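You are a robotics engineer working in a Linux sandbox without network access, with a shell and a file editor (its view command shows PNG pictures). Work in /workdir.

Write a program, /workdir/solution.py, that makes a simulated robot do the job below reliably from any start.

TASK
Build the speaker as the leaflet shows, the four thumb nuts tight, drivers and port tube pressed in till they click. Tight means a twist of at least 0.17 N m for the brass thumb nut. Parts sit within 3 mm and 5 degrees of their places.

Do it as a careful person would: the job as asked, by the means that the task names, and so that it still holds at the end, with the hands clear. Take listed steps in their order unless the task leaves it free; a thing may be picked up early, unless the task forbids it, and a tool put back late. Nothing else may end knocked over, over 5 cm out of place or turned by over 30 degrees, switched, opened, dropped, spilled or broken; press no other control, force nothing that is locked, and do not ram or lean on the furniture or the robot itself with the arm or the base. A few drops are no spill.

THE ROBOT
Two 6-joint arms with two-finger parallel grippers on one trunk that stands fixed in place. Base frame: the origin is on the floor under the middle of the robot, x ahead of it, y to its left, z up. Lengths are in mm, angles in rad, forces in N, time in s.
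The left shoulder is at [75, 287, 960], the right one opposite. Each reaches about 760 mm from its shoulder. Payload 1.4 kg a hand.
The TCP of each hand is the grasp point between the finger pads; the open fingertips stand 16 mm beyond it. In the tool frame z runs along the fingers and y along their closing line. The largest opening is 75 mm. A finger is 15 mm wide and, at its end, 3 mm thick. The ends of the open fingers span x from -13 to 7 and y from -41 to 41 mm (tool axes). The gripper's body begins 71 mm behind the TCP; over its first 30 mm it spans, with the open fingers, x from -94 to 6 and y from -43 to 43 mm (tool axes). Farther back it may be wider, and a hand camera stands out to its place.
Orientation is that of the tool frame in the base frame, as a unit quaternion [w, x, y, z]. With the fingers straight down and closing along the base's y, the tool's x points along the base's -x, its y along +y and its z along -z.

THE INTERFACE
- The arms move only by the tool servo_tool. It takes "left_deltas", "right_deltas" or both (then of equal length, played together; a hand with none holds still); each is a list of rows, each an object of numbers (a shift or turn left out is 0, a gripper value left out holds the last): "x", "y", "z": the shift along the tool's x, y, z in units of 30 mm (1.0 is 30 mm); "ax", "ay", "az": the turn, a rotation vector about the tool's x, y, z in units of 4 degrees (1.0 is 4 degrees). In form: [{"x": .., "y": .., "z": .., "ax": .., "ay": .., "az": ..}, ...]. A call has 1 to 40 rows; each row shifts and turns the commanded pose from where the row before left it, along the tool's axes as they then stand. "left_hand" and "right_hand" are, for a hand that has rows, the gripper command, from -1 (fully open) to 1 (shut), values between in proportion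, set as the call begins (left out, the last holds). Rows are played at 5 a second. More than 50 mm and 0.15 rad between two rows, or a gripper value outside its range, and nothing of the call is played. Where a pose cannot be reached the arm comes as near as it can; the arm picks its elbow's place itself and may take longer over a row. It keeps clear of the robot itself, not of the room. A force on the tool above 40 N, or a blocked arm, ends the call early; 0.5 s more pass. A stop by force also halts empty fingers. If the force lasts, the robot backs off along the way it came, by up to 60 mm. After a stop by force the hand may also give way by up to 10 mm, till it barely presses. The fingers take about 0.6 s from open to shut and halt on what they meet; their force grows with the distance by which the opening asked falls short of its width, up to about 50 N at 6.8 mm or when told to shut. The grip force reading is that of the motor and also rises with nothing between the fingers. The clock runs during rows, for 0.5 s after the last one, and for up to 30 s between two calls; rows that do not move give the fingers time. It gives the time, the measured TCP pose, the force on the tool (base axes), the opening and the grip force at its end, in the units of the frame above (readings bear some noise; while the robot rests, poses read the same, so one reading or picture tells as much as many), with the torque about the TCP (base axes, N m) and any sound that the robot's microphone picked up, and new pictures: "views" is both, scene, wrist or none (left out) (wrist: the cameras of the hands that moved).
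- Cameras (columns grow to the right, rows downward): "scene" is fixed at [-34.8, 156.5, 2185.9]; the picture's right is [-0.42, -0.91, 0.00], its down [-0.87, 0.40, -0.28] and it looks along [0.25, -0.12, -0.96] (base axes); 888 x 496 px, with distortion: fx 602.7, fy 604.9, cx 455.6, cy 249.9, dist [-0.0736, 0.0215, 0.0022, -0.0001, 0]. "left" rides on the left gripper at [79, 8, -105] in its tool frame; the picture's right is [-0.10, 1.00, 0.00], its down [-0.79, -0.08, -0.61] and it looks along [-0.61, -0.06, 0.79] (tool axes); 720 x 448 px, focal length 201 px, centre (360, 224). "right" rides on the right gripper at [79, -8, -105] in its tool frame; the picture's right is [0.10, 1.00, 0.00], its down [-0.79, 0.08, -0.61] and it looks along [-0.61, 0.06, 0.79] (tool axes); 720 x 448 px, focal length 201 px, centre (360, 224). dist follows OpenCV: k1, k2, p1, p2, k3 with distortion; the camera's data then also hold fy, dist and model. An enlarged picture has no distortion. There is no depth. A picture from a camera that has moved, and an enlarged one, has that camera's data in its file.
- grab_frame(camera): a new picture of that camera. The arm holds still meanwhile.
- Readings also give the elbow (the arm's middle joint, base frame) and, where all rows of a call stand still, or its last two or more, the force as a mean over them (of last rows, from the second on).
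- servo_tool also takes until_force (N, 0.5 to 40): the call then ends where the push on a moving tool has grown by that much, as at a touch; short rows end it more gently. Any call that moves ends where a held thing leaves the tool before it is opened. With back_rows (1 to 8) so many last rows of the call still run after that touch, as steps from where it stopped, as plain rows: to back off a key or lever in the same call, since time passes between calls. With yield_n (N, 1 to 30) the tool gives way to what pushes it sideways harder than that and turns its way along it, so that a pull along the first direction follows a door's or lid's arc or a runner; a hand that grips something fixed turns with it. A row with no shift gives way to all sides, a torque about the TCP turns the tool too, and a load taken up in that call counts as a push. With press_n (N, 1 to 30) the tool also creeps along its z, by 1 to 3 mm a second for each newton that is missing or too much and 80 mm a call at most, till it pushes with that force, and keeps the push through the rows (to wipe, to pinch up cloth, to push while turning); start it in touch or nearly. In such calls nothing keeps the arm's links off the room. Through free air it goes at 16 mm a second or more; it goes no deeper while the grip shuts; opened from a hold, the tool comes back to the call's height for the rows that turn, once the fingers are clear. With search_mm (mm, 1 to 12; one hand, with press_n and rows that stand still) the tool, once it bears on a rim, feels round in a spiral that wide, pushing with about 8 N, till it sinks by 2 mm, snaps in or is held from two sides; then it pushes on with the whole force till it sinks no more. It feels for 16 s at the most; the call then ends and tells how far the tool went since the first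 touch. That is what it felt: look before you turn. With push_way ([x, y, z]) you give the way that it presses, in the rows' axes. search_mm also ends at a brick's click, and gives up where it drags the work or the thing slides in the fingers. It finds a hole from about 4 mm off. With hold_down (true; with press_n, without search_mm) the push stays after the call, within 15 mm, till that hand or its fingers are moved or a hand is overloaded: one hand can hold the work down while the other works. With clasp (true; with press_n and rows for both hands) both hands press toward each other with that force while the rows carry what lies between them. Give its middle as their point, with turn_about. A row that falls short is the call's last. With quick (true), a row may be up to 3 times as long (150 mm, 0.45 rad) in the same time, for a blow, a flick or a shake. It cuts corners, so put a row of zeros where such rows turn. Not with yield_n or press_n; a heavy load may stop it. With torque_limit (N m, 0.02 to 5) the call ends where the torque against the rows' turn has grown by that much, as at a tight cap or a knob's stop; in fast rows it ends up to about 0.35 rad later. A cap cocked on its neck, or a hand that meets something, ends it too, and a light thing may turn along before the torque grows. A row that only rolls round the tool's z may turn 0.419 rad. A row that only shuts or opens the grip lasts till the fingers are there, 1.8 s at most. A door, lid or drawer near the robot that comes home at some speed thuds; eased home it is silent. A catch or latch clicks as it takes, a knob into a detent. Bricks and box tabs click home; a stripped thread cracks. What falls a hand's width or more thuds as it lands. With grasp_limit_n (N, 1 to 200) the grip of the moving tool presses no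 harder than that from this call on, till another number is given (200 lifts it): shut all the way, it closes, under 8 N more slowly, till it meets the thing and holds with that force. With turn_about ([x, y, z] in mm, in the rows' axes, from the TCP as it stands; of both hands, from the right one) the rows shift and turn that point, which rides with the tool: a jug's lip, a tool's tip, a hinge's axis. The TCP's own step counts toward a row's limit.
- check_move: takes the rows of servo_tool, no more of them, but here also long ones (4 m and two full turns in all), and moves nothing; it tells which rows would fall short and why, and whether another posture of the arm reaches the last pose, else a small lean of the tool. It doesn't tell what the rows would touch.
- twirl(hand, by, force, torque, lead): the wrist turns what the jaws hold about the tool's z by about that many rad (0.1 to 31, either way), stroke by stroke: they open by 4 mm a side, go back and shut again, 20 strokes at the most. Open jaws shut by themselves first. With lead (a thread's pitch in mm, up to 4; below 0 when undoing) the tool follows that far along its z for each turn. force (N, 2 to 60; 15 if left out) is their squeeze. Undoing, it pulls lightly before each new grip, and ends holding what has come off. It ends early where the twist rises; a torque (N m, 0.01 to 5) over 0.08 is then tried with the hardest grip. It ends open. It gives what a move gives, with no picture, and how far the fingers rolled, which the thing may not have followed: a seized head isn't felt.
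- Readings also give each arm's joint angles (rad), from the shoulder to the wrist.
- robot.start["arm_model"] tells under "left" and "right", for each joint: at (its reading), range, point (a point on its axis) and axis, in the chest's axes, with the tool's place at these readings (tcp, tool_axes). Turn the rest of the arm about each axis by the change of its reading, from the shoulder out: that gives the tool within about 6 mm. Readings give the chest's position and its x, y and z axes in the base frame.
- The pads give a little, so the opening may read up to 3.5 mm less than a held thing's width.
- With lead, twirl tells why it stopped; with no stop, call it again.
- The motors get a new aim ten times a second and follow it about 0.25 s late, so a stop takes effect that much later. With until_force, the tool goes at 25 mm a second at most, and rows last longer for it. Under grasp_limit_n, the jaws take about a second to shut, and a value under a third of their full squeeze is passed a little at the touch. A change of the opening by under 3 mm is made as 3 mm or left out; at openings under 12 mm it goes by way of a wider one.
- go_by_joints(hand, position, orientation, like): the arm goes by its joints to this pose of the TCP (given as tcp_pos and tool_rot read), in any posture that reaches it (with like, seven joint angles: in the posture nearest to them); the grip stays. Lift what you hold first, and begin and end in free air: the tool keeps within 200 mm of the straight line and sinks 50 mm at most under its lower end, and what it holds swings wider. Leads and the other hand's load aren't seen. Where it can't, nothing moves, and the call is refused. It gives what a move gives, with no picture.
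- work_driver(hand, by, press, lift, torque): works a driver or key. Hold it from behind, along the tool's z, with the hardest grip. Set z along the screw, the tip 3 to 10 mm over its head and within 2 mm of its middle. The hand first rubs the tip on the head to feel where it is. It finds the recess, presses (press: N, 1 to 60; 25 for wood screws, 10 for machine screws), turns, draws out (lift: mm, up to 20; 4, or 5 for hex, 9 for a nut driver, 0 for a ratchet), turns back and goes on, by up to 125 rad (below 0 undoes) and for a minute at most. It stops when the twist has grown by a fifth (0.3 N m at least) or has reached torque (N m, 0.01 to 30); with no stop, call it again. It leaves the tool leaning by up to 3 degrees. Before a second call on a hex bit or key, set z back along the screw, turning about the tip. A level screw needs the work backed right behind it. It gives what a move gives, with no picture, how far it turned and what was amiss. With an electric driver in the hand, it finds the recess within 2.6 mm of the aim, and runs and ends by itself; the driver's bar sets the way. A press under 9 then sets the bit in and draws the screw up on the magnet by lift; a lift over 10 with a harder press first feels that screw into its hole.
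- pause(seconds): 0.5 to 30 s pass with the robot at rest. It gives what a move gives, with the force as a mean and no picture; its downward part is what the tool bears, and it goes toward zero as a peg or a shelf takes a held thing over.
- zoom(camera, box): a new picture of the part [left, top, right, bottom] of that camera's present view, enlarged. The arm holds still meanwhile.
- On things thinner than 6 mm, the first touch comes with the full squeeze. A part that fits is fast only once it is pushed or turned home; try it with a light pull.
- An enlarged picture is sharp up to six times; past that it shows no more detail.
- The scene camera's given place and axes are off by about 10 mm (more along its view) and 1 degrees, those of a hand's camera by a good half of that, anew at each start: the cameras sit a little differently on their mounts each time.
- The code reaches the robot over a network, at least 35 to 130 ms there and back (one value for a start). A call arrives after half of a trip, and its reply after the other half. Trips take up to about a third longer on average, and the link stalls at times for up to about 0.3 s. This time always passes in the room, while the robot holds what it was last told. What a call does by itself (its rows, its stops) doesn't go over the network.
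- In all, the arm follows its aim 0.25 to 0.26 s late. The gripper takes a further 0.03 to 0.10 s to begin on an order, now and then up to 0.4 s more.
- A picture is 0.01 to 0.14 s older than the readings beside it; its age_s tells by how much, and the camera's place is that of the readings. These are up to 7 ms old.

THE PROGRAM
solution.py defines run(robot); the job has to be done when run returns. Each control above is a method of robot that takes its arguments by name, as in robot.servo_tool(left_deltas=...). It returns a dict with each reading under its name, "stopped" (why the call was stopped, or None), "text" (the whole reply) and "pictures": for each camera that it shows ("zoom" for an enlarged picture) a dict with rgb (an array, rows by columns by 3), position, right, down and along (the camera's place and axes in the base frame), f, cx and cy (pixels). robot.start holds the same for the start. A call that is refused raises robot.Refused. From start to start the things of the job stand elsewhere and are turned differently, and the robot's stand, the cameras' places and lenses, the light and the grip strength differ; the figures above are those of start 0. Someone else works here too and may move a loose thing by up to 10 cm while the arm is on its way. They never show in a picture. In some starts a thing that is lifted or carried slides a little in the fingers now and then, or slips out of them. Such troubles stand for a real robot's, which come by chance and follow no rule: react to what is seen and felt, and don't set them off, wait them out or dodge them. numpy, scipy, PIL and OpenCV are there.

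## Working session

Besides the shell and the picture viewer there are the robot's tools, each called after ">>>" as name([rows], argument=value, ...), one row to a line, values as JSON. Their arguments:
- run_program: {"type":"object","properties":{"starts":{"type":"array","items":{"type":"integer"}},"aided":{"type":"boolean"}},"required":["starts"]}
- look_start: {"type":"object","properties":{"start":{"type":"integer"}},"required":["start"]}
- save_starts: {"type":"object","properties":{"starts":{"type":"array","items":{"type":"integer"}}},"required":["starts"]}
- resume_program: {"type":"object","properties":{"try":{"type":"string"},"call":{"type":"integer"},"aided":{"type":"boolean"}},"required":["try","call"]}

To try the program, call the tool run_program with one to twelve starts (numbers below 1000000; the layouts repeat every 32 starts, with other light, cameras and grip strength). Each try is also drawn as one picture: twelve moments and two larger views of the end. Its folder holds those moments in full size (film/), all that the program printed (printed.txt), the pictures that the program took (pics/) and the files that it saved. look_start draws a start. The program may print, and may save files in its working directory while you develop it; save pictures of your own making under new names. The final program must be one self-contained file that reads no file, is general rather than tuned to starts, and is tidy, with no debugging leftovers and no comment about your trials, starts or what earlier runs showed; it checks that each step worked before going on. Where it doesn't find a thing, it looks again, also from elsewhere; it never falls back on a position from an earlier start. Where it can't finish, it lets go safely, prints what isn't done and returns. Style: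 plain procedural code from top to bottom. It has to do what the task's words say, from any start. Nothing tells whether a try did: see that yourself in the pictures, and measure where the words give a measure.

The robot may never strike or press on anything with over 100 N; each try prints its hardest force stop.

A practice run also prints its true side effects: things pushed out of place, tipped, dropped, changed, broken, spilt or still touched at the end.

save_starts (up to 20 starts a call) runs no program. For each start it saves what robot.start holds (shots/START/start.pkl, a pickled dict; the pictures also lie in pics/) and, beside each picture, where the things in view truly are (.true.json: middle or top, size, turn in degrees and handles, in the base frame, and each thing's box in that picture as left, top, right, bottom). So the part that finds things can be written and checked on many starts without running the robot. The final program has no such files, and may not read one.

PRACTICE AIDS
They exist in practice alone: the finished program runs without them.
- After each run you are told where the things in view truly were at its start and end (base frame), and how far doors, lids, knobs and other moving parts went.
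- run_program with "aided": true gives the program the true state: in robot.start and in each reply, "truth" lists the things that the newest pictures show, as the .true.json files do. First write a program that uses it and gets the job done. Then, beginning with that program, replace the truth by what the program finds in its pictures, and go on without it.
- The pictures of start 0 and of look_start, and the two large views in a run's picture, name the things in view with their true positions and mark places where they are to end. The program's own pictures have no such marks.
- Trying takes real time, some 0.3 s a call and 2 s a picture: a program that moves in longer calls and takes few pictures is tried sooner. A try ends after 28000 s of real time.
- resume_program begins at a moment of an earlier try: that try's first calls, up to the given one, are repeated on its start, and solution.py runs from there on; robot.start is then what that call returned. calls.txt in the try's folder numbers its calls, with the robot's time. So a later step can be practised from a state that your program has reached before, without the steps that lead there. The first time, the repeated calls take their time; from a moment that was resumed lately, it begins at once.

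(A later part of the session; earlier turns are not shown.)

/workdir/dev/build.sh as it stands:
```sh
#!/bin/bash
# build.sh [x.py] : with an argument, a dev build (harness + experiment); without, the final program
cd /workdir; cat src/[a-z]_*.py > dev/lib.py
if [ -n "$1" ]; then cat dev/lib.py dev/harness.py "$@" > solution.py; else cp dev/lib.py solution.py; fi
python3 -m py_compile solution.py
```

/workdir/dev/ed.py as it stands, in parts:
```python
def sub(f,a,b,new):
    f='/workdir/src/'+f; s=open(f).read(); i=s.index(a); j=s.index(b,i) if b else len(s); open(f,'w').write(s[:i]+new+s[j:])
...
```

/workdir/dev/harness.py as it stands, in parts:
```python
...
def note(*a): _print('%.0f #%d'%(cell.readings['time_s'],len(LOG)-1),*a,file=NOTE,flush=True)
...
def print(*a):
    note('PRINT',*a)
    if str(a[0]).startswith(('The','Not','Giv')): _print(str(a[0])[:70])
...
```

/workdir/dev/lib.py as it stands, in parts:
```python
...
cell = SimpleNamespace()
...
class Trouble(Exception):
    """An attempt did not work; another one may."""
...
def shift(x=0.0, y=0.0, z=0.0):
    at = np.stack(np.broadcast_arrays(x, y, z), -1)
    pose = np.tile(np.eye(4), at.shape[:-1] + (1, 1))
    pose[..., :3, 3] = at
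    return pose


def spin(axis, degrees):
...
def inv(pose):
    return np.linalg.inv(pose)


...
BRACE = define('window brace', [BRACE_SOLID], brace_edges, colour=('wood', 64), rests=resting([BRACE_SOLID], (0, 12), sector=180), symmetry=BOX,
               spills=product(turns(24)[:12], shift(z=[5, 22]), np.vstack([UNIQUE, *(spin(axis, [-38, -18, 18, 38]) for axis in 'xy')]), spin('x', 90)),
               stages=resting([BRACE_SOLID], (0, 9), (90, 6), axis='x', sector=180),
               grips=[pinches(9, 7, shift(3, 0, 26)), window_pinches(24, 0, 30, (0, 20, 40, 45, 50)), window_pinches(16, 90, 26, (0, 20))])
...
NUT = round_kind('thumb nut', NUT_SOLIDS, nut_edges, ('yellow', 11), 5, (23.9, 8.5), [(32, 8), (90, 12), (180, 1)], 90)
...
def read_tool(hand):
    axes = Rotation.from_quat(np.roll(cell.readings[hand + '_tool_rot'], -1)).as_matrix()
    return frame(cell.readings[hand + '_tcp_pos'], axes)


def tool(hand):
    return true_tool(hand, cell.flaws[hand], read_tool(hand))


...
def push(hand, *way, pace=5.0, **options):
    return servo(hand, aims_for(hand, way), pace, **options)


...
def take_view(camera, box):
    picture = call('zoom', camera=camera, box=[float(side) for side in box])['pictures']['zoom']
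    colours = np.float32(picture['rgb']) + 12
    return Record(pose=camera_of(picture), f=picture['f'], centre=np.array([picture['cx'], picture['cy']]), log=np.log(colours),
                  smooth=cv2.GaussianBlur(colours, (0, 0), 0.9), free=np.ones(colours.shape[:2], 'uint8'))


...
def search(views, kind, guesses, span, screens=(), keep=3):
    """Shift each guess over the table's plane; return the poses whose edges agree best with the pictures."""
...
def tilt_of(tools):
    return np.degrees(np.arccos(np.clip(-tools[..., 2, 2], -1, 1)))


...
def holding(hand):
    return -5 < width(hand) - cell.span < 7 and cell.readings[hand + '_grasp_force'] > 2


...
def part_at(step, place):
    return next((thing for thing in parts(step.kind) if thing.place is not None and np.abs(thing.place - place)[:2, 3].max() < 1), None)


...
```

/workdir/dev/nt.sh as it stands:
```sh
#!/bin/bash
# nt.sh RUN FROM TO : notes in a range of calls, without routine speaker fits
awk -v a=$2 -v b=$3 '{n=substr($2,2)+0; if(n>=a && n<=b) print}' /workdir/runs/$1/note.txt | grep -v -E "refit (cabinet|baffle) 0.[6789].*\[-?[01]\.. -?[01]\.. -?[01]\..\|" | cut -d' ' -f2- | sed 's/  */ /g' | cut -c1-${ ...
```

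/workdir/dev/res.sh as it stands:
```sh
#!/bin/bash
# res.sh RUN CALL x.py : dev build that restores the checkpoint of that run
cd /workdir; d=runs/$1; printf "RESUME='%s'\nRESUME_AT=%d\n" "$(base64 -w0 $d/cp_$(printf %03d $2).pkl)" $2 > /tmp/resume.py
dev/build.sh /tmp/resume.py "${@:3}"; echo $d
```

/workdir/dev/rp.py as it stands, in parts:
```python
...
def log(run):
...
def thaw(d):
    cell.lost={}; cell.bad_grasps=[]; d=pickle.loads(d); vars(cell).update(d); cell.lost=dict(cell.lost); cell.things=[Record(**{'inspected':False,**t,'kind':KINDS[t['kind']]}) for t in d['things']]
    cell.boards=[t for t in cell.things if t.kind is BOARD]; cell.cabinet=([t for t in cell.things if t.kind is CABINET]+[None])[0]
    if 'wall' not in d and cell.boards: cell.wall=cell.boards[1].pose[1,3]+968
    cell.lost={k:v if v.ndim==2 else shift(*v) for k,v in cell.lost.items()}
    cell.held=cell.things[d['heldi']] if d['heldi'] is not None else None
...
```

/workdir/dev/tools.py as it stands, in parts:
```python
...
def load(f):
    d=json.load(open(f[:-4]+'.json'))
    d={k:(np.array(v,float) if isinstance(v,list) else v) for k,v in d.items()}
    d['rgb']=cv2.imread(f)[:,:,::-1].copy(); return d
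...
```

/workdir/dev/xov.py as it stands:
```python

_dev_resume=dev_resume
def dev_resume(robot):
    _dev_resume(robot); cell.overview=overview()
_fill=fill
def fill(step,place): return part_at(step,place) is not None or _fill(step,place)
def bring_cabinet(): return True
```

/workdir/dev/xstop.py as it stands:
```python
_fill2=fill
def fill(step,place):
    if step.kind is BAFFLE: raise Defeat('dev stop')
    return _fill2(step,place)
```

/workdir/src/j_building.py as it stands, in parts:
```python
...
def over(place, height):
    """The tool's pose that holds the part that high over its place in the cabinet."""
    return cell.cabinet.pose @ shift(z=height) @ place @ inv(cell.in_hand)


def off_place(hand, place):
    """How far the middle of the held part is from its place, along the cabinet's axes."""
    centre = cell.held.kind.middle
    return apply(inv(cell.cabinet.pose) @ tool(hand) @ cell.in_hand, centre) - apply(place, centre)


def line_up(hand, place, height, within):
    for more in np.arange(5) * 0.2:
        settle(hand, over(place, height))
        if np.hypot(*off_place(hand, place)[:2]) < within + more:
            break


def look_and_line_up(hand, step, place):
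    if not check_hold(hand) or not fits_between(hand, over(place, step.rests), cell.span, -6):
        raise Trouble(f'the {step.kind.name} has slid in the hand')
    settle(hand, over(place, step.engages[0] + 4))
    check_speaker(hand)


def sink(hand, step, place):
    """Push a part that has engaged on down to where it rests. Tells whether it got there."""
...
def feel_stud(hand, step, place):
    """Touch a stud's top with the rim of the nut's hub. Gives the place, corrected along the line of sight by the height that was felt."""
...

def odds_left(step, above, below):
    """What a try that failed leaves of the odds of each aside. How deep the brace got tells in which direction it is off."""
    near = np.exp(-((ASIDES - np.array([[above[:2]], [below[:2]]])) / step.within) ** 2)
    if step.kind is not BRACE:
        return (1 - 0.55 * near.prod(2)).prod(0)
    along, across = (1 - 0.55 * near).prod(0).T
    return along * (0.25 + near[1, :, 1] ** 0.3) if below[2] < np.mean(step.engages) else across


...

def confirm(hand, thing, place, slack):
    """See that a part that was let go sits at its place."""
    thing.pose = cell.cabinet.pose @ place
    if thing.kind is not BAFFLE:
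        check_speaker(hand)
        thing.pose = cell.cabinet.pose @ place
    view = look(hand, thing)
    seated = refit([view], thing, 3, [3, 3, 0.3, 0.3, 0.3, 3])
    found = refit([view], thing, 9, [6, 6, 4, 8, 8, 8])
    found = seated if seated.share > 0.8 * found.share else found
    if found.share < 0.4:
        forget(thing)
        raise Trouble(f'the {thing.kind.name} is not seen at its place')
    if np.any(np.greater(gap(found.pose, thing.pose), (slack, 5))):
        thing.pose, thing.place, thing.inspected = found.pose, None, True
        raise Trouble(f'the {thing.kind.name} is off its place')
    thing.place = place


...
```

```bash
cd /workdir; dev/nt.sh 049_start234 130 400 200 | head -150
```

```text
#140 CHECKPOINT fill window brace real 209 cpu 2
#142 TAKE window brace (349.1 281.1 782.9 y92.4 t0.4) left span 9 (348.9 286.1 817.7 y-87.6 t13.6) merit 0.62 final (404.1 -98.0 789.0 y-165.1 t0.0)
#146 refit window brace 0.87 n155 [-1.8 -1.2 -1.0|0.5 -0.0 -0.1]
#149 taken F [ 0.5 0.1 -0.9] T [-0.02 -0.03 0.04] w 8.4 g 55.3 
#152 refit cabinet 0.78 n371 [-0.1 -2.9 0.2|0.1 0.3 -0.0]
#153 refit window brace 0.75 n100 [0.1 0.2 -0.1|1.6 -0.7 -0.3]
#155 off [0.2 -1.8 73.5|0.4 0.0 -0.3] F [ 3. -5. 0.] w 8.4
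#156 off [1.0 -0.1 78.3|0.3 -0.5 -0.2] F [ 0. -1. 1.] w 8.4
#157 off [-0.1 0.3 72.9|0.1 -0.1 -0.2] F [ 1. -2. -1.] w 8.4
#157 PECK
#158 off [-0.2 -0.2 69.3|0.2 -0.2 0.0] F [-1. 1. 2.] w 8.4
#159 off [1.6 1.6 66.4|0.5 -0.6 -0.5] F [-2. 3. -1.] w 8.4
#161 off [0.3 -0.1 75.2|0.0 0.0 -0.1] F [ 0. -1. 0.] w 8.4
#161 PECK
#162 off [-0.0 1.8 66.5|0.4 -0.4 -0.1] F [ 1. -3. 3.] w 8.4
#163 off [0.1 2.3 66.3|0.5 -0.1 -0.3] F [-2. 4. -1.] w 8.4
#165 off [0.1 1.2 73.8|0.2 0.2 0.2] F [ 0. -2. -1.] w 8.4
#166 off [-1.2 -0.7 73.1|-0.1 0.1 0.2] F [ 2. -2. 0.] w 8.4
#167 off [-0.1 0.3 76.1|0.0 -0.1 0.2] F [ 2. -3. 0.] w 8.4
#167 PECK
#168 off [-1.5 2.5 66.2|0.5 -0.3 -0.1] F [ 1. -5. 4.] w 8.4
#169 off [-1.4 2.1 66.0|0.5 -0.1 -0.6] F [-1. 2. 0.] w 8.4
#171 off [0.5 0.8 74.0|0.0 0.0 -0.2] F [ 1. -2. 0.] w 8.4
#172 off [0.6 -0.2 74.3|-0.1 0.0 -0.2] F [ 1. -2. -0.] w 8.4
#172 PECK
#173 off [-1.1 2.3 66.4|0.2 -0.2 -0.1] F [-2. 3. 1.] w 8.4
#174 off [-0.5 1.9 66.7|0.4 -0.5 -0.2] F [ 2. -4. 1.] w 8.4
#176 refit window brace 0.76 n102 [-0.1 -0.1 -0.2|-0.7 0.0 -0.1]
#178 off [-0.1 1.1 75.4|-0.1 -0.2 0.1] F [ 3. -2. 0.] w 8.4
#179 off [-0.0 0.2 70.9|-0.2 0.1 0.2] F [ 1. -2. -0.] w 8.4
#179 PECK
#180 off [3.3 2.9 66.3|0.6 -0.5 0.0] F [ 2. -2. 2.] w 8.4
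#181 off [3.3 2.6 66.2|0.6 -0.8 -0.8] F [-1. 2. 0.] w 8.4
#183 off [-1.3 0.1 72.9|0.0 0.1 -0.3] F [ 2. -2. -0.] w 8.4
#184 off [0.3 -0.3 74.9|0.1 -0.3 -0.1] F [ 1. -1. 0.] w 8.4
#184 PECK
#185 off [-2.0 2.6 66.3|0.2 -0.5 0.0] F [-2. 3. 0.] w 8.4
#186 off [-2.1 3.1 66.4|0.4 -0.5 -0.4] F [-2. 4. -0.] w 8.4
#188 off [-0.1 0.2 73.4|0.0 0.1 0.2] F [ 2. -2. 0.] w 8.4
#188 PECK
#189 off [1.6 2.5 66.4|0.2 -0.1 0.2] F [ 1. -2. 2.] w 8.4
#190 off [0.6 2.7 66.1|0.5 -0.3 -0.8] F [-1. 1. -0.] w 8.4
#192 off [-0.8 0.0 73.3|0.2 0.1 0.1] F [ 1. -2. 0.] w 8.4
#193 off [1.5 -0.1 76.5|-0.0 -0.3 -0.1] F [ 0. -2. -0.] w 8.4
#194 off [-1.2 -0.6 71.0|-0.3 0.2 -0.2] F [ 1. -2. 0.] w 8.4
#195 off [-0.6 0.3 75.5|-0.1 0.0 0.2] F [ 0. -2. 0.] w 8.4
#195 PECK
#196 off [-1.8 3.6 70.3|0.4 -0.8 0.1] F [ 2. -4. 3.] w 8.4
#197 off [-1.9 4.7 69.4|1.2 -0.8 -0.2] F [-1. 4. 1.] w 8.4
#199 refit window brace 0.77 n91 [-0.5 -0.1 -0.6|-0.0 0.8 0.1]
#201 off [0.7 0.1 73.3|0.3 -0.1 -0.2] F [ 1. -2. 0.] w 8.4
#202 off [0.8 0.7 76.2|0.1 -0.2 0.4] F [ 0. -0. 0.] w 8.4
#203 off [-0.6 -0.8 72.2|-0.0 0.1 0.1] F [ 1. -3. 0.] w 8.4
#204 off [0.8 -1.0 74.5|-0.2 -0.2 -0.3] F [-0. -0. 0.] w 8.4
#205 off [0.2 -0.2 75.3|-0.1 -0.1 -0.2] F [-2. 2. -1.] w 8.4
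#205 PECK
#206 off [-1.0 4.1 68.9|0.7 -0.7 -0.1] F [ 0. -3. 2.] w 8.4
#207 off [-1.4 5.9 68.7|1.1 -1.0 -0.3] F [-5. 8. 0.] w 8.4
#209 off [-0.4 1.4 76.0|0.5 -0.1 0.2] F [ 1. -1. -0.] w 8.4
#210 off [0.3 0.4 73.4|0.1 -0.0 -0.1] F [ 1. -2. 0.] w 8.4
#210 PECK
#211 off [-3.1 3.8 68.8|0.7 -0.1 -0.1] F [ 0. -3. 4.] w 8.4
#212 off [-3.0 4.5 68.5|1.0 -0.6 -0.4] F [-2. 3. -0.] w 8.4
#214 off [-0.5 -0.2 70.7|-0.2 0.4 0.0] F [ 1. -2. -0.] w 8.4
#214 PECK
#215 off [-3.8 1.7 65.8|0.1 0.3 0.0] F [ 2. -5. 3.] w 8.4
#216 off [-2.5 1.8 65.6|0.2 -0.5 -0.4] F [-2. 2. -1.] w 8.4
#218 off [1.0 0.1 76.4|-0.1 -0.3 -0.2] F [-2. 2. -0.] w 8.4
#219 off [0.3 -0.5 71.7|-0.1 0.1 0.1] F [ 1. -2. 1.] w 8.4
#219 PECK
#220 off [1.9 4.2 69.1|0.6 -0.6 0.1] F [-1. -3. 3.] w 8.4
#221 off [3.1 4.6 68.8|0.9 -0.6 -0.2] F [-2. 2. 1.] w 8.4
#223 refit window brace 0.76 n90 [0.0 0.0 0.0|-0.4 -0.2 0.1]
#225 off [0.7 -0.1 75.4|0.1 -0.0 -0.1] F [ 2. -2. 0.] w 8.4
#226 off [-0.6 -0.4 72.5|-0.0 0.1 -0.1] F [ 0. -3. -0.] w 8.4
#226 PECK
#227 off [1.9 2.1 65.4|-0.0 -0.1 -0.1] F [-3. 4. 2.] w 8.4
#228 off [3.0 1.9 65.6|0.2 -0.7 -0.4] F [-1. 2. -1.] w 8.4
#230 off [0.0 -0.5 75.3|0.1 -0.1 0.0] F [ 0. -2. 0.] w 8.4
#230 PECK
#231 off [-0.4 1.9 65.6|0.1 -0.5 -0.0] F [-1. -3. 2.] w 8.4
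#232 off [0.2 1.9 66.0|0.3 -0.9 -0.4] F [ 3. -4. 4.] w 8.4
#234 off [-1.1 0.2 72.7|-0.3 0.4 -0.1] F [-2. 3. -2.] w 8.4
#235 off [-1.0 -1.0 73.2|-0.1 0.1 0.1] F [ 1. -2. -0.] w 8.4
#236 off [1.1 0.6 76.0|0.3 -0.4 0.1] F [ 2. -2. 0.] w 8.4
#237 off [0.7 0.4 75.9|0.1 -0.2 0.1] F [ 1. -1. 0.] w 8.4
#237 PECK
#238 off [-3.1 2.8 68.7|0.8 -0.4 0.1] F [-1. -0. 2.] w 8.4
#239 off [-2.2 4.8 68.4|1.3 -0.5 -0.4] F [-2. 4. 0.] w 8.4
#241 off [0.5 -0.3 74.0|0.1 0.1 -0.1] F [ 0. -2. -0.] w 8.4
#241 PECK
#242 off [-2.4 3.5 68.9|1.0 -0.3 -0.2] F [ 1. -3. 2.] w 8.4
#243 off [-2.7 4.6 68.4|1.2 -0.6 -0.5] F [-2. 2. -0.] w 8.4
#245 refit window brace 0.77 n101 [-0.0 0.0 -0.0|0.5 0.2 -0.3]
#247 off [-0.5 -1.0 72.0|-0.1 0.2 -0.0] F [ 0. -2. 1.] w 8.4
#248 off [1.0 -0.8 75.6|-0.0 -0.3 -0.1] F [ 1. -2. 0.] w 8.4
#249 off [0.4 -0.9 75.4|-0.0 -0.1 -0.1] F [-0. 0. -1.] w 8.4
#250 off [-1.1 -0.8 71.2|-0.2 0.3 0.1] F [ 0. 0. -0.] w 8.4
#251 off [0.8 -0.1 76.0|0.1 -0.1 0.2] F [ 0. -1. 0.] w 8.4
#251 PECK
#252 off [-1.6 4.3 68.6|1.1 -0.6 0.1] F [ 1. -2. 4.] w 8.4
#253 off [-1.7 5.3 68.3|1.3 -0.8 -0.5] F [-2. 3. 1.] w 8.4
#255 off [-0.1 0.3 72.5|0.2 0.1 -0.3] F [ 0. -2. 0.] w 8.4
#255 PECK
#256 off [-1.7 3.2 68.7|0.8 -0.5 -0.3] F [ 1. -2. 1.] w 8.4
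#257 off [-1.2 4.2 68.2|1.2 -0.7 -0.1] F [-2. 4. 0.] w 8.4
#259 off [1.0 0.6 77.0|0.3 -0.4 0.2] F [ 1. -2. 0.] w 8.4
#260 off [-0.9 0.1 69.9|-0.1 0.3 -0.0] F [-0. -2. 1.] w 8.4
#261 off [-0.8 -0.2 73.4|-0.1 0.2 -0.1] F [-3. 5. -2.] w 8.4
#261 PECK
#262 off [-1.9 3.0 69.2|0.4 -0.7 -0.1] F [ 1. -1. 2.] w 8.4
#263 off [-1.6 4.0 69.0|0.8 -0.6 -0.2] F [ 2. -2. 3.] w 8.4
#265 off [0.8 -0.2 73.1|-0.0 -0.2 -0.2] F [ 3. -4. 1.] w 8.4
#266 off [-0.6 -0.8 73.0|-0.2 0.0 0.2] F [ 1. -2. 0.] w 8.4
#267 off [1.0 -0.2 76.7|-0.1 -0.2 -0.1] F [ 0. 0. -0.] w 8.4
#267 PECK
#268 off [-2.0 3.8 68.8|0.7 -0.6 -0.1] F [ 0. -2. 2.] w 8.4
#269 off [-1.8 5.3 68.7|1.0 -0.3 -0.1] F [-2. 3. 0.] w 8.4
#271 refit window brace 0.78 n92 [0.1 -0.0 0.1|-0.1 -0.1 -0.1]
#273 off [-0.1 0.8 74.7|0.5 0.2 0.0] F [-0. -0. -1.] w 8.4
#274 off [-0.8 -0.6 71.3|-0.1 -0.0 -0.0] F [ 1. -3. -0.] w 8.4
#275 off [1.4 0.3 76.6|-0.1 -0.3 -0.1] F [ 0. -1. 0.] w 8.4
#276 off [1.0 0.3 73.2|-0.2 -0.1 0.2] F [ 1. -2. 1.] w 8.4
#277 off [-0.7 -0.4 72.6|-0.2 0.2 0.1] F [ 0. -0. -1.] w 8.4
#277 PECK
#278 off [-1.5 3.9 69.2|0.5 -0.6 0.2] F [ 2. -2. 2.] w 8.4
#279 off [-1.5 5.5 69.0|1.1 -0.5 -0.3] F [-2. 3. 0.] w 8.4
#281 off [-1.0 1.3 72.4|0.1 0.3 -0.1] F [-1. 2. -1.] w 8.4
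#282 off [0.4 -0.4 75.3|0.1 0.1 0.0] F [ 2. -2. 0.] w 8.4
#282 PECK
#283 off [-0.7 2.6 69.3|0.6 -0.6 0.0] F [ 0. -2. 2.] w 8.4
#284 off [-1.4 3.3 68.8|1.1 -1.0 -0.1] F [-1. 3. 0.] w 8.4
#286 off [1.1 -0.0 76.1|0.4 -0.2 -0.0] F [-0. -1. -0.] w 8.4
#287 off [0.7 -1.0 75.5|-0.2 -0.1 -0.0] F [ 1. -0. 0.] w 8.4
#288 off [-0.3 -1.4 73.5|-0.0 0.1 -0.1] F [ 1. -1. -0.] w 8.4
#289 off [0.7 -0.8 73.1|-0.3 -0.1 -0.0] F [ 1. -1. 0.] w 8.4
#289 PECK
#290 off [-1.9 4.7 69.0|0.8 -0.4 -0.0] F [ 1. -2. 3.] w 8.4
#291 off [-2.0 5.3 68.5|1.1 -0.7 -0.2] F [-5. 8. 0.] w 8.4
#293 off [-0.1 1.4 74.2|0.2 0.2 -0.1] F [-0. -0. 0.] w 8.4
#294 off [0.5 -0.7 71.1|-0.1 0.1 -0.1] F [-2. 3. -1.] w 8.4
#294 PECK
#295 off [-3.7 4.0 69.2|0.7 -0.5 -0.1] F [ 1. -3. 3.] w 8.4
#296 off [-3.2 5.2 68.9|0.9 -0.5 -0.3] F [-2. 3. 1.] w 8.4
#297 PRINT the window brace does not go in; trying again
#297 GET CLEAR F [-1.9 1.8 -1.6] T [ 0. -0.09 -0.02] w 8.4 g 54.6 
#299 SET DOWN (267.3 -8.3 774.0 y-100.0 t0.0)
#301 refit window brace 0.89 n106 [-0.0 0.1 -0.0|-0.0 -0.6 0.1]
#303 let go F [ 0.5 -1.2 2.5] T [-0.08 0.06 -0.03] w 8.4 g 55.0 
#307 LOOK AGAIN
```

```bash
cd /workdir/dev; cat > t1.py <<'EOF'
from rp import *
import re,sys
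run=sys.argv[1]; L=pickle.load(open(f'/workdir/runs/{run}/log.pkl','rb'))
N=open(f'/workdir/runs/{run}/note.txt').read().split('\n')
for i,l in enumerate(N):
    if 'PECK' in l:
        s=''
        for x in N[i+1:i+3]:
            m=re.search(r'#(\d+)\s+off (\[.*?\])',x)
            if not m: continue
            T=L[int(m.group(1))]['r'].get('truth') or []
            cab=[t for t in T if t['name']=='speaker cabinet']; b=[t for t in T if t['name'].endswith('brace')]
            s+=m.group(1)+' '+m.group(2)
            if cab and b:
                cab=cab[0]; a=np.radians(cab['yaw']); Rm=np.array([[np.cos(a),np.sin(a)],[-np.sin(a),np.cos(a)]])
                s+=' TRUE %s y%d t%d   '%(np.r_[Rm@(np.array(b[0]['centre'][:2])-cab['centre'][:2])-(6,0),b[0]['centre'][2]-789].round(1),b[0]['yaw']-cab['yaw'],b[0]['tilt'])
        print(s)
EOF
python3 t1.py 049_start234; ./nt.sh 049_start234 300 400 200
```

```text
158 [-0.2 -0.2 69.3|0.2 -0.2 0.0] TRUE [ 1.  -0.7 70. ] y90 t2   159 [1.6 1.6 66.4|0.5 -0.6 -0.5] TRUE [ 3.5  0.7 66. ] y89 t2   
162 [-0.0 1.8 66.5|0.4 -0.4 -0.1] TRUE [ 2.5  1.  66. ] y90 t2   163 [0.1 2.3 66.3|0.5 -0.1 -0.3] TRUE [ 2.5  1.  66. ] y89 t1   
168 [-1.5 2.5 66.2|0.5 -0.3 -0.1] TRUE [ 0.5  1.5 66. ] y89 t1   169 [-1.4 2.1 66.0|0.5 -0.1 -0.6] TRUE [ 0.5  1.5 66. ] y89 t1   
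173 [-1.1 2.3 66.4|0.2 -0.2 -0.1] TRUE [ 0.5  1.5 66. ] y89 t2   174 [-0.5 1.9 66.7|0.4 -0.5 -0.2] TRUE [ 1.5  1.2 66. ] y90 t2   
180 [3.3 2.9 66.3|0.6 -0.5 0.0] TRUE [ 5.6  1.2 66. ] y90 t1   181 [3.3 2.6 66.2|0.6 -0.8 -0.8] TRUE [ 5.6  1.2 66. ] y89 t1   
185 [-2.0 2.6 66.3|0.2 -0.5 0.0] TRUE [ 0.5  1.5 66. ] y90 t1   186 [-2.1 3.1 66.4|0.4 -0.5 -0.4] TRUE [ 0.5  1.5 66. ] y89 t1   
189 [1.6 2.5 66.4|0.2 -0.1 0.2] TRUE [ 3.7  1.7 66. ] y90 t1   190 [0.6 2.7 66.1|0.5 -0.3 -0.8] TRUE [ 3.7  1.7 66. ] y89 t1   
196 [-1.8 3.6 70.3|0.4 -0.8 0.1] TRUE [ 0.8  2.4 70. ] y90 t1   197 [-1.9 4.7 69.4|1.2 -0.8 -0.2] TRUE [ 0.3  4.6 70. ] y89 t1   
206 [-1.0 4.1 68.9|0.7 -0.7 -0.1] TRUE [ 2.   3.2 70. ] y89 t2   207 [-1.4 5.9 68.7|1.1 -1.0 -0.3] TRUE [ 1.5  5.3 69. ] y89 t2   
211 [-3.1 3.8 68.8|0.7 -0.1 -0.1] TRUE [-0.2  2.7 69. ] y89 t1   212 [-3.0 4.5 68.5|1.0 -0.6 -0.4] TRUE [ 0.1  3.6 69. ] y89 t2   
215 [-3.8 1.7 65.8|0.1 0.3 0.0] TRUE [-1.6  1.  66. ] y89 t0   216 [-2.5 1.8 65.6|0.2 -0.5 -0.4] TRUE [ 0.5  1.5 66. ] y89 t1   
220 [1.9 4.2 69.1|0.6 -0.6 0.1] TRUE [ 5.2  3.4 70. ] y90 t1   221 [3.1 4.6 68.8|0.9 -0.6 -0.2] TRUE [ 5.4  4.4 69. ] y89 t1   
227 [1.9 2.1 65.4|-0.0 -0.1 -0.1] TRUE [ 4.7  1.5 66. ] y89 t0   228 [3.0 1.9 65.6|0.2 -0.7 -0.4] TRUE [ 5.6  1.2 66. ] y89 t1   
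231 [-0.4 1.9 65.6|0.1 -0.5 -0.0] TRUE [ 2.5  1.  66. ] y89 t1   232 [0.2 1.9 66.0|0.3 -0.9 -0.4] TRUE [ 2.5  1.  66. ] y89 t1   
238 [-3.1 2.8 68.7|0.8 -0.4 0.1] TRUE [-0.4  1.7 69. ] y89 t1   239 [-2.2 4.8 68.4|1.3 -0.5 -0.4] TRUE [ 0.1  3.6 69. ] y89 t1   
242 [-2.4 3.5 68.9|1.0 -0.3 -0.2] TRUE [-0.2  2.7 69. ] y89 t1   243 [-2.7 4.6 68.4|1.2 -0.6 -0.5] TRUE [ 0.1  3.6 69. ] y89 t1   
252 [-1.6 4.3 68.6|1.1 -0.6 0.1] TRUE [ 1.   3.4 69. ] y90 t2   253 [-1.7 5.3 68.3|1.3 -0.8 -0.5] TRUE [ 0.5  5.6 69. ] y89 t2   
256 [-1.7 3.2 68.7|0.8 -0.5 -0.3] TRUE [ 1.   3.4 70. ] y89 t1   257 [-1.2 4.2 68.2|1.2 -0.7 -0.1] TRUE [ 1.3  4.4 69. ] y89 t2   
262 [-1.9 3.0 69.2|0.4 -0.7 -0.1] TRUE [ 0.1  3.6 70. ] y90 t2   263 [-1.6 4.0 69.0|0.8 -0.6 -0.2] TRUE [ 0.3  4.6 69. ] y89 t2   
268 [-2.0 3.8 68.8|0.7 -0.6 -0.1] TRUE [ 0.1  3.6 70. ] y90 t2   269 [-1.8 5.3 68.7|1.0 -0.3 -0.1] TRUE [ 0.5  5.6 69. ] y90 t2   
278 [-1.5 3.9 69.2|0.5 -0.6 0.2] TRUE [ 1.   3.4 70. ] y90 t1   279 [-1.5 5.5 69.0|1.1 -0.5 -0.3] TRUE [ 1.5  5.3 69. ] y89 t1   
283 [-0.7 2.6 69.3|0.6 -0.6 0.0] TRUE [ 1.   3.4 70. ] y90 t1   284 [-1.4 3.3 68.8|1.1 -1.0 -0.1] TRUE [ 1.   3.4 69. ] y90 t2   
290 [-1.9 4.7 69.0|0.8 -0.4 -0.0] TRUE [ 0.3  4.6 69. ] y90 t1   291 [-2.0 5.3 68.5|1.1 -0.7 -0.2] TRUE [ 0.5  5.6 69. ] y90 t2   
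295 [-3.7 4.0 69.2|0.7 -0.5 -0.1] TRUE [-0.9  3.9 70. ] y90 t1   296 [-3.2 5.2 68.9|0.9 -0.5 -0.3] TRUE [-0.7  4.9 69. ] y89 t1   
327 [-1.1 -0.0 61.2|0.1 0.0 0.1] TRUE [ 0.5  1.5 60. ] y89 t0   328 [-0.4 -0.1 0.7|-0.0 0.0 -0.1] TRUE [0.5 1.5 0. ] y89 t0   
#301 refit window brace 0.89 n106 [-0.0 0.1 -0.0|-0.0 -0.6 0.1]
#303 let go F [ 0.5 -1.2 2.5] T [-0.08 0.06 -0.03] w 8.4 g 55.0 
#307 LOOK AGAIN
#308 CHECKPOINT fill window brace real 684 cpu 6
#310 TAKE window brace (266.6 -12.9 771.2 y-99.8 t6.1) right span 9 (268.5 -7.7 805.8 y-100.0 t1.9) merit 0.94 final (404.6 -98.7 789.0 y14.8 t0.0)
#313 refit window brace 0.78 n138 [-0.5 5.2 -0.3|0.2 -0.5 -0.0]
#314 refit window brace 0.70 n125 [0.5 -1.3 1.3|2.6 -1.3 -0.0]
#317 taken F [ 0. 0.4 -0.2] T [-0.01 -0.03 -0.01] w 8.4 g 54.7 
#320 refit window brace 0.78 n93 [-0.6 -0.4 0.5|-0.2 -0.2 0.2]
#322 off [1.7 -0.3 73.3|0.1 -0.3 0.0] F [-1. 0. 0.] w 8.4
#323 off [0.9 0.5 73.6|0.2 -0.1 -0.1] F [ 1. -1. 0.] w 8.4
#324 off [0.8 -0.6 74.0|-0.1 0.2 -0.0] F [-0. 1. 1.] w 8.4
#325 off [0.6 -1.0 73.5|-0.1 0.0 0.1] F [0. 1. 0.] w 8.4
#326 off [-0.0 -0.7 73.5|0.0 0.0 0.1] F [-0. -1. 0.] w 8.4
#326 PECK
#327 off [-1.1 -0.0 61.2|0.1 0.0 0.1] F [2. 1. 0.] w 8.4
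#328 off [-0.4 -0.1 0.7|-0.0 0.0 -0.1] F [ 1. -0. 2.] w 8.4
#328 let go F [ 0.6 -0.1 1.5] T [ 0. -0.08 -0.01] w 8.4 g 54.7 
#333 refit window brace 0.82 n108 [1.0 -0.6 0.0|0.1 -0.0 0.1]
#333 refit window brace 0.84 n110 [1.6 -0.4 -0.7|0.3 -0.9 0.1]
#337 refit damping pad 0.77 n122 [0.9 -1.1 0.1|-0.1 0.1 0.0]
#337 refit damping pad 0.74 n134 [0.6 -1.3 1.3|2.1 -0.6 -0.3]
#341 refit damping pad 0.83 n151 [-0.0 -0.4 0.1|0.0 0.1 0.0]
#341 refit damping pad 0.83 n151 [-0.2 -0.7 0.7|0.4 -0.2 -0.1]
#341 PRINT Giving up: dev stop
#341 GET CLEAR F [0.8 0.6 0.4] T [-0.07 0.02 -0.01] w 59.4 g 0.0 
#344 PRINT Not done: baffle, thumb nut, thumb nut, thumb nut, thumb nut, woofer, woofer, tweeter, port tube
#345 JUDGE ['baffle [-274.4 142.7 -62.5] y-13 t0', 'thumb nut [ 31.9 71.7 -97. ] y0 t0', 'thumb nut [229.3 -51.1 -97. ] y0 t0', 'thumb nut [-18.7 -51.1 -97. ] y0 t0', 'thumb nut [ 229.3 -131.1 -97. ] 
```

```bash
cd /workdir/dev; python3 - <<'EOF'
import cv2,numpy as np
d='/workdir/runs/049_start234/'
a=[cv2.imread(d+f'ov_{i}.jpg') for i in (152,153)]
cv2.imwrite('a.png',cv2.resize(np.vstack(a),None,fx=1.5,fy=1.5))
EOF
```

```text
(no output)
```

View /workdir/dev/a.png

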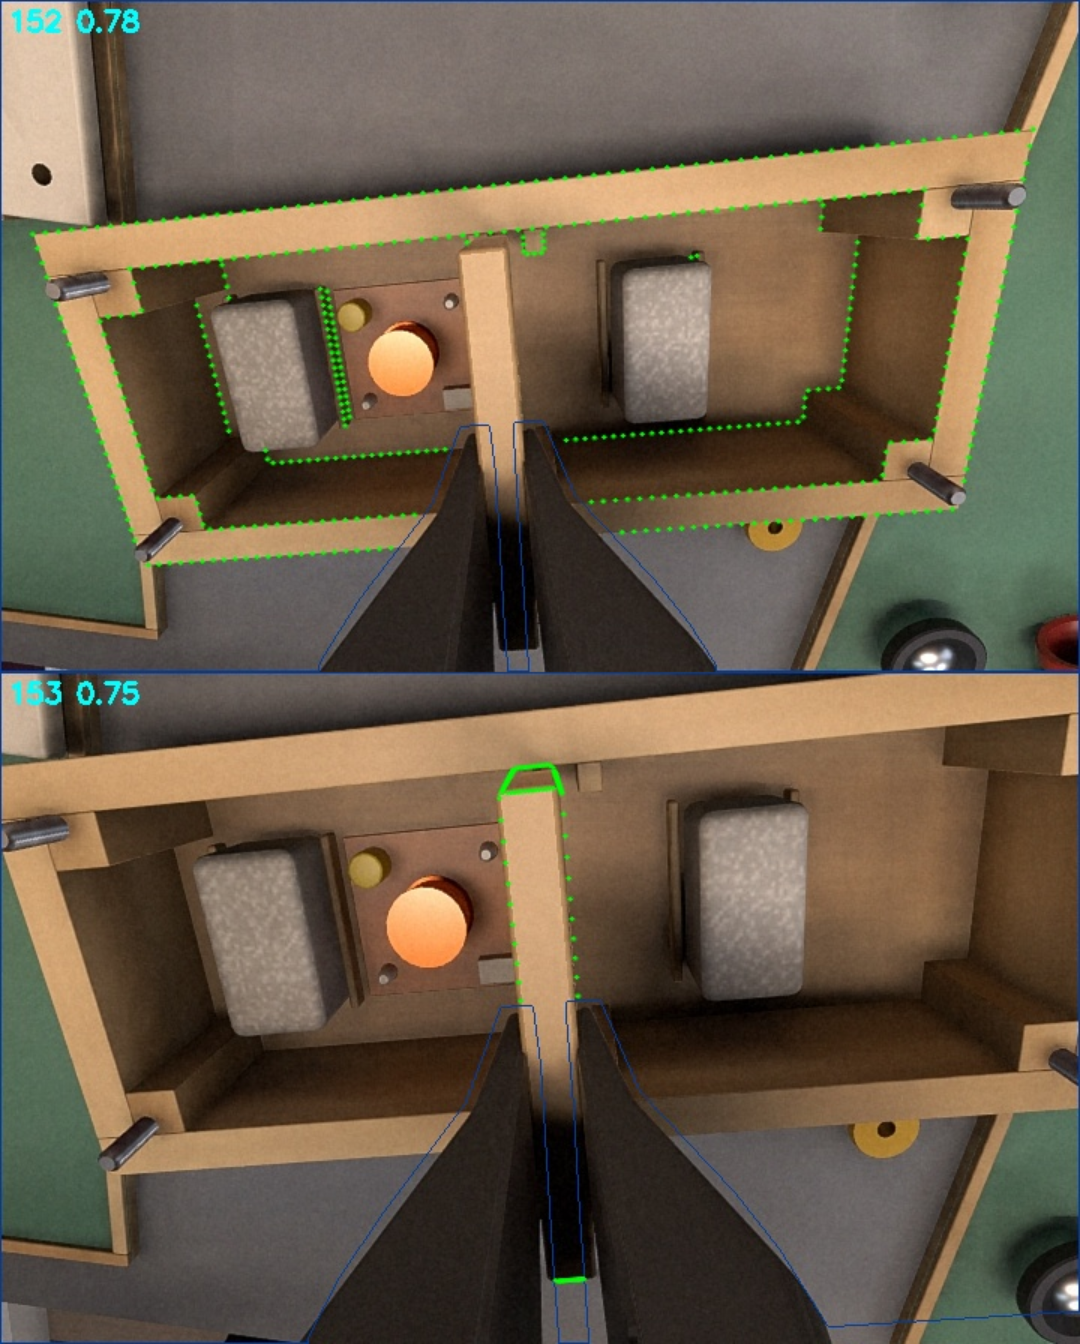

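```bash
cd /workdir/dev; cat > t3.py <<'EOF'
from rp import *
import re,os,sys
rows=[]
for R in ('038','039','040','041','045','046','047','049'):
  for d in sorted(glob.glob(f'/workdir/runs/{R}_*')):
    run=os.path.basename(d)
    try: L=pickle.load(open(d+'/log.pkl','rb'))
    except Exception: continue
    N=open(d+'/note.txt').read().split('\n'); kind=None; out=[]
    def flush():
        if out: rows.append((run,hand,np.mean(out,0),len(out)))
    for i,l in enumerate(N):
        m=re.search(r'TAKE (\w+).*(left|right)',l)
        if m:
            flush(); out=[]; kind=m.group(1); hand=m.group(2)
        if 'PECK' in l and kind=='window':
            c=int(re.search(r'#(\d+)',l).group(1))
            w=next(e['world'] for e in L[c::-1] if e.get('world')); thaw(w)
            for cc in (c,c+1):
                e=L[cc]; T=e['r'].get('truth') or []
                cab=[t for t in T if t['name']=='speaker cabinet']; b=[t for t in T if t['name'].endswith('brace')]
                if not(cab and b): continue
                cab=cab[0]; a=np.radians(cab['yaw']); Rm=np.array([[np.cos(a),np.sin(a)],[-np.sin(a),np.cos(a)]])
                tru=np.r_[Rm@(np.array(b[0]['centre'][:2])-cab['centre'][:2])-(6,0),b[0]['centre'][2]-789]
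                if cc==c: continue
                m=re.search(r'#(\d+)\s+off \[(\S+) (\S+) (\S+)\|',N[i+1])
                if not m: continue
                bel=np.array([float(x) for x in m.groups()[1:]]); cell.readings=e['state']
                rel=inv(cell.cabinet.pose)@tool(hand); s=np.sign(rel[0,1])
                H=cell.in_hand; n=H[:3,1]*np.sign(H[1,1])
                out.append([s*(tru-bel)[0],H[1,3],np.degrees(n[2]),np.degrees(n[0]),(tru-bel)[2],tilt_of(rel),*cell.flaws[hand][15:]])
    flush()
pickle.dump(rows,open('/tmp/brace2.pkl','wb'))
X=np.array([r[2] for r in rows if abs(r[2][4])<3 and r[1]=='left'])
for r in sorted(rows,key=lambda r:-abs(r[2][0]))[:14]: print(r[0],r[1],r[3],r[2])
print(X.mean(0),X.std(0)); print(np.corrcoef(X.T)[0])
EOF
python3 t3.py
```

```text
045_start183 left 11 [ 2.43 -0.12  0.74 -0.06  0.48 13.75  2.53  3.06 -5.39  0.03 -0.7  -0.11]
049_start234 left 24 [ 2.4  -0.1   0.71 -0.16  0.34 14.08  2.39 -0.8  -9.86  0.19 -0.13  0.17]
039_start106 left 8 [ 2.31  0.26  0.01 -0.24  0.46 13.8   2.74 -3.4   2.09  0.07 -0.5  -0.44]
047_start234 left 24 [ 2.14 -0.1   0.52 -0.1   0.11 14.21  2.39 -0.8  -9.86  0.19 -0.13  0.17]
040_start125 left 5 [ -1.85  -0.04   0.37  -0.78  -0.66   6.77 -10.51   7.9    9.47  -0.27   0.49   0.01]
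049_start234 right 1 [-1.65 -0.2   0.31  0.21 -1.2   6.83 -2.17  0.   -4.32 -0.12  0.07 -0.06]
041_start151 left 18 [-1.63  0.24  0.79  1.03 -4.12  5.84  8.67 -3.38 -3.87 -0.12 -0.15 -0.74]
041_start149 left 2 [ 1.59 -0.4   0.55  0.05 -0.15 20.61  4.98  1.37 -8.94  0.22 -0.46  0.1 ]
040_start117 left 24 [-1.53  0.14 -0.13  0.39  0.25 20.46  1.35  1.18  5.79 -0.32  0.22 -0.26]
045_start165 left 4 [-1.5   0.22  0.34  0.05 -0.2   6.35 -4.44  0.08 10.38 -0.05 -0.46 -0.62]
047_start238 left 2 [-1.5  -0.37 -0.03  0.03  0.25  7.34 -5.82  5.94 -2.58  0.03  0.14 -0.23]
047_start240 left 1 [ 1.28  0.09 -0.42  0.12  0.    7.39 -1.38 -7.05  6.56 -0.25 -0.68 -0.86]
045_start184 left 2 [ 1.23 -0.16  0.26  0.79  0.05 20.76 -1.32 -2.45  2.55  0.42 -0.47 -1.18]
039_start112 left 1 [ 1.2   0.58 -0.28 -0.15 -0.2   7.16  4.81 -1.85 -0.9   0.25 -0.14 -0.79]
[-0.01 -0.05  0.05 -0.05 -0.04  8.65  0.34 -0.06 -0.25  0.   -0.1  -0.2 ] [0.88 0.23 0.34 0.44 0.53 4.21 4.73 3.82 6.78 0.34 0.4  0.45]
[ 1.    0.04  0.11  0.06  0.26  0.24  0.37 -0.19 -0.4   0.03 -0.28 -0.05]
```

```bash
cd /workdir/dev; cat > t3.py <<'EOF'
import numpy as np
ASIDES = np.mgrid[-5:5:41j, -5:5:41j].reshape(2, -1).T
def sim(mode,seed,gain=0.3,k=0.55,fl=0.5,w=0.7,prior=8):
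    r=np.random.default_rng(seed); g=np.clip(r.standard_t(3,2)*0.65,-4,4); bias=np.clip(r.standard_t(3,2)*.5,-3,3); b2=r.normal(0,.4,2); sd=r.uniform(.4,1.2)
    bad=r.random()<0.03
    chance=(1+(ASIDES**2).sum(1)/prior)**-2.5; drift=np.zeros(2)
    for n in range(1,61):
        aim=ASIDES[chance.argmax()]-drift
        above=aim+r.normal(0,.45,2); touch=above+bias+r.normal(0,sd*(0.6 if n==1 else 1),2); below=touch+b2+r.normal(0,.5,2)
        D=np.abs(np.array([touch,below])-g)+r.normal(0,.2,(2,2))
        if (D<0.85).all(1).any(): return n
        post=(D[:,1]<1.0)&(not bad)
        if mode=='old':
            for t in (above,below): chance=chance*(1-0.55*np.exp(-((ASIDES-t)**2).sum(1)/0.49))
            continue
        for t,p in zip((above,below) if mode=='ab' else (touch,below),(post[[1,1]] if mode=='ab' else post)):
            al,ac=np.exp(-((ASIDES-t)/w)**2).T
            chance=chance*((1-k*al)*(fl+ac**0.3) if p else 1-k*ac)
        drift+=gain*((touch+below)/2-aim-drift) if mode=='mid' else gain*(touch-aim-drift)
    return 99
for a in [('old',{}),('ab',dict(gain=0)),('tb',dict(gain=0)),('tb',{}),('tb',dict(gain=.2)),('mid',dict(gain=.2)),('tb',dict(gain=.2,k=.4)),('tb',dict(gain=.2,w=1.0)),('tb',dict(gain=.2,fl=1.0)),('tb',dict(gain=.2,prior=16))]:
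    n=np.array([sim(a[0],s,**a[1]) for s in range(2000)])
    print(a,'mean %.1f'%n.mean(),'>8 %.3f >16 %.3f >24 %.3f >36 %.3f'%tuple((n>k).mean() for k in (8,16,24,36)))
EOF
python3 t3.py
```

```text
('old', {}) mean 6.4 >8 0.186 >16 0.088 >24 0.053 >36 0.025
('ab', {'gain': 0}) mean 4.6 >8 0.130 >16 0.035 >24 0.013 >36 0.005
('tb', {'gain': 0}) mean 6.5 >8 0.154 >16 0.062 >24 0.042 >36 0.025
('tb', {}) mean 3.8 >8 0.083 >16 0.018 >24 0.005 >36 0.003
('tb', {'gain': 0.2}) mean 3.9 >8 0.087 >16 0.018 >24 0.006 >36 0.003
('mid', {'gain': 0.2}) mean 3.8 >8 0.077 >16 0.014 >24 0.005 >36 0.002
('tb', {'gain': 0.2, 'k': 0.4}) mean 4.0 >8 0.089 >16 0.021 >24 0.007 >36 0.004
('tb', {'gain': 0.2, 'w': 1.0}) mean 3.7 >8 0.066 >16 0.011 >24 0.006 >36 0.003
('tb', {'gain': 0.2, 'fl': 1.0}) mean 3.9 >8 0.084 >16 0.018 >24 0.005 >36 0.003
('tb', {'gain': 0.2, 'prior': 16}) mean 3.8 >8 0.074 >16 0.013 >24 0.005 >36 0.003
```

```bash
cd /workdir/dev; cat > t3.py <<'EOF'
from ed import rep,sub
sub('j_building.py','def odds_left','def confirm','''def odds_left(step, tried):
    """What a failed try with the part at this offset leaves of the odds of each aside. How deep the brace got tells in which direction it is off."""
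    along, across = np.exp(-((ASIDES - tried[:2]) / step.within) ** 2).T
    if step.kind is not BRACE:
        return 1 - 0.55 * along * across
    return (1 - 0.55 * along) * (0.5 + across ** 0.3) if tried[2] < np.mean(step.engages) else 1 - 0.55 * across


def enter(hand, step, place):
    """Lower the held part gently where it is likeliest to go in, and so on, until it sinks to where it rests."""
    top, bottom = step.engages
    chance, drift = (1 + (ASIDES ** 2).sum(1) / 8) ** -2.5, np.zeros(2)
    for peck in range(24):
        aside = shift(*ASIDES[chance.argmax()] - drift)
        if peck % 4 == 0:
            look_and_line_up(hand, step, aside @ place)
            goal = feel_stud(hand, step, place) if step.kind is NUT else place
        aim = aside @ goal
        if peck % 4 or step.kind is NUT or np.hypot(*off_place(hand, aim)[:2]) > step.within:
            line_up(hand, aim, top + 4, step.within)
        first = off_place(hand, goal)
        push(hand, over(aim, bottom - step.lead), pace=2.5)
        if step.kind is BRACE:
            first = off_place(hand, goal)
            drift += 0.25 * (first[:2] - aside[:2, 3] - drift)
        if step.wiggle and off_place(hand, goal)[2] > bottom - 2.5:
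            push(hand, *(over(aim @ spin('z', side * step.wiggle), bottom - step.lead) for side in (1, -1, 0)), pace=2)
        last = off_place(hand, goal)
        if last[2] < bottom - 2.5 and sink(hand, step, goal):
            return
        if not holding(hand):
            break
        chance *= odds_left(step, first) * odds_left(step, last)
        push(hand, over(aim, top + 8), pace=12, rest=0)
    raise Trouble(f'the {step.kind.name} does not go in')


''')
EOF
python3 t3.py; cd ..; dev/res.sh 047_start234 138 dev/xov.py dev/xstop.py
```

```text
runs/047_start234
```

>>> resume_program(try="runs/047_start234", call=138, aided=true)

```text
start 234: the program ran to its end; ended at 443 s after 61 calls; force stops 0; side effects: none; picture: runs/050_start234/film.png
truly, at the start (base frame, mm): speaker cabinet middle [385.0, -100.0, 794.0], turned 13.0 degrees; crossover middle [347.0, 180.0, 768.0], turned 49.0 degrees; window brace middle [353.0, 275.0, 782.0], turned -89.0 degrees; damping pad middle [261.0, 209.0, 768.0], turned 84.0 degrees; damping pad middle [264.0, 86.0, 768.0], turned 91.0 degrees; speaker baffle middle [473.0, 192.0, 768.0], turned -89.0 degrees; woofer middle [508.0, -352.0, 768.0], turned 10.0 degrees; woofer middle [410.0, -504.0, 768.0], turned 152.0 degrees; tweeter middle [290.0, -317.0, 761.0], turned -132.0 degrees; port tube middle [287.0, -395.0, 765.0], turned -150.0 degrees; brass thumb nut middle [547.0, -233.0, 747.0], turned -151.0 degrees; brass thumb nut middle [338.0, -233.0, 747.0], turned 132.0 degrees; brass thumb nut middle [287.0, -535.0, 755.0], turned -17.0 degrees; brass thumb nut middle [407.0, -412.0, 755.0], turned 166.0 degrees; cabinet parts board middle [385.0, 190.0, 753.0], turned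 -89.0 degrees; purple plug middle [502.0, 414.0, 747.0], turned -90.0 degrees
truly, at the end (base frame, mm): speaker cabinet middle [399.0, -101.0, 794.0], turned -76.0 degrees; crossover middle [391.0, -65.0, 769.0], turned -76.0 degrees; window brace middle [401.0, -107.0, 789.0], turned 13.0 degrees; damping pad middle [413.0, -157.0, 775.0], turned -76.0 degrees; damping pad middle [380.0, -18.0, 775.0], turned 104.0 degrees; speaker baffle middle [473.0, 192.0, 768.0], turned -89.0 degrees; woofer middle [508.0, -352.0, 768.0], turned 10.0 degrees; woofer middle [410.0, -504.0, 768.0], turned 152.0 degrees; tweeter middle [290.0, -317.0, 761.0], turned -132.0 degrees; port tube middle [287.0, -395.0, 765.0], turned -150.0 degrees; brass thumb nut middle [547.0, -233.0, 747.0], turned -151.0 degrees; brass thumb nut middle [338.0, -233.0, 747.0], turned 132.0 degrees; brass thumb nut middle [287.0, -535.0, 755.0], turned -17.0 degrees; brass thumb nut middle [407.0, -412.0, 755.0], turned 166.0 degrees; driver parts board middle [395.0, -412.0, 746.0], turned -90.0 degrees; blue plug middle [502.0, 444.0, 747.0], turned -90.0 degrees
Giving up: dev stop
Not done: baffle, thumb nut, thumb nut, thumb nut, thumb nut, woofer, 
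JUDGE ['baffle [-274.4  142.7  -62.5] y-13 t0', 'thumb nut [ 31.9  71.7 -97. ] y0 t0', 'thumb nut [229.3 -51.1 -97. ] y0 t0', 'thumb nut [-18.7 -51.1 -97. ] y0 t0', 'thumb nut [ 229.3 -131.1  -97. ] y0 t0', 'woofer [343.9  45.  -57. ] y0 t0', 'woofer [229.9  45.  -57. ] y0 t0', 'tweeter [ 200.2 -157.9  -71. ] y0 t0', 'port tube [ 157.8 -179.7  -53.5] y0 t84']
t 442 real 144 from 06:57
```

```bash
cd /workdir; dev/nt.sh 050_start234 140 400 200 | grep -A2 PECK | grep off; cat > dev/xstuck.py <<'EOF'
_dev_resume=dev_resume
def dev_resume(robot):
    _dev_resume(robot); cell.readings=dict(robot.start); cell.aims['left']=read_tool('left'); cell.lags['left']*=0
    v=take_view('scene',(0,0,888,496)); cell.overview=v
_fill=fill
def fill(step,place): return part_at(step,place) is not None or _fill(step,place)
def bring_cabinet(): return True
EOF
dev/res.sh 047_start234 315 dev/xstuck.py dev/xstop.py
```

```text
#158 off [1.3 0.6 66.0|0.3 -0.0 0.0] F [ 1. -3. 1.] w 8.4
#159 off [1.9 0.7 65.9|0.2 -0.8 -0.3] F [-2. 3. 0.] w 8.4
#163 off [-0.2 1.1 65.6|0.1 -0.4 -0.1] F [ 1. -2. 1.] w 8.4
#164 off [0.8 0.7 65.9|0.3 -0.7 -0.5] F [-2. 2. 0.] w 8.4
#167 off [-1.1 0.5 65.8|0.2 -0.3 0.1] F [ 1. -3. 2.] w 8.4
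#168 off [0.1 0.5 65.5|0.1 -0.5 -0.3] F [-2. 2. 0.] w 8.4
#173 off [-1.3 1.2 65.6|0.3 -0.2 0.0] F [ 1. -3. 3.] w 8.4
#174 off [-0.2 1.0 65.9|0.3 -0.6 -0.4] F [-2. 2. -1.] w 8.4
#180 off [-2.4 0.4 58.9|0.2 0.2 -0.1] F [ 2. -1. -1.] w 8.4
#181 off [-1.1 -0.0 1.5|0.2 -0.1 -0.0] F [ 0. -1. 1.] w 8.4
runs/047_start234
```

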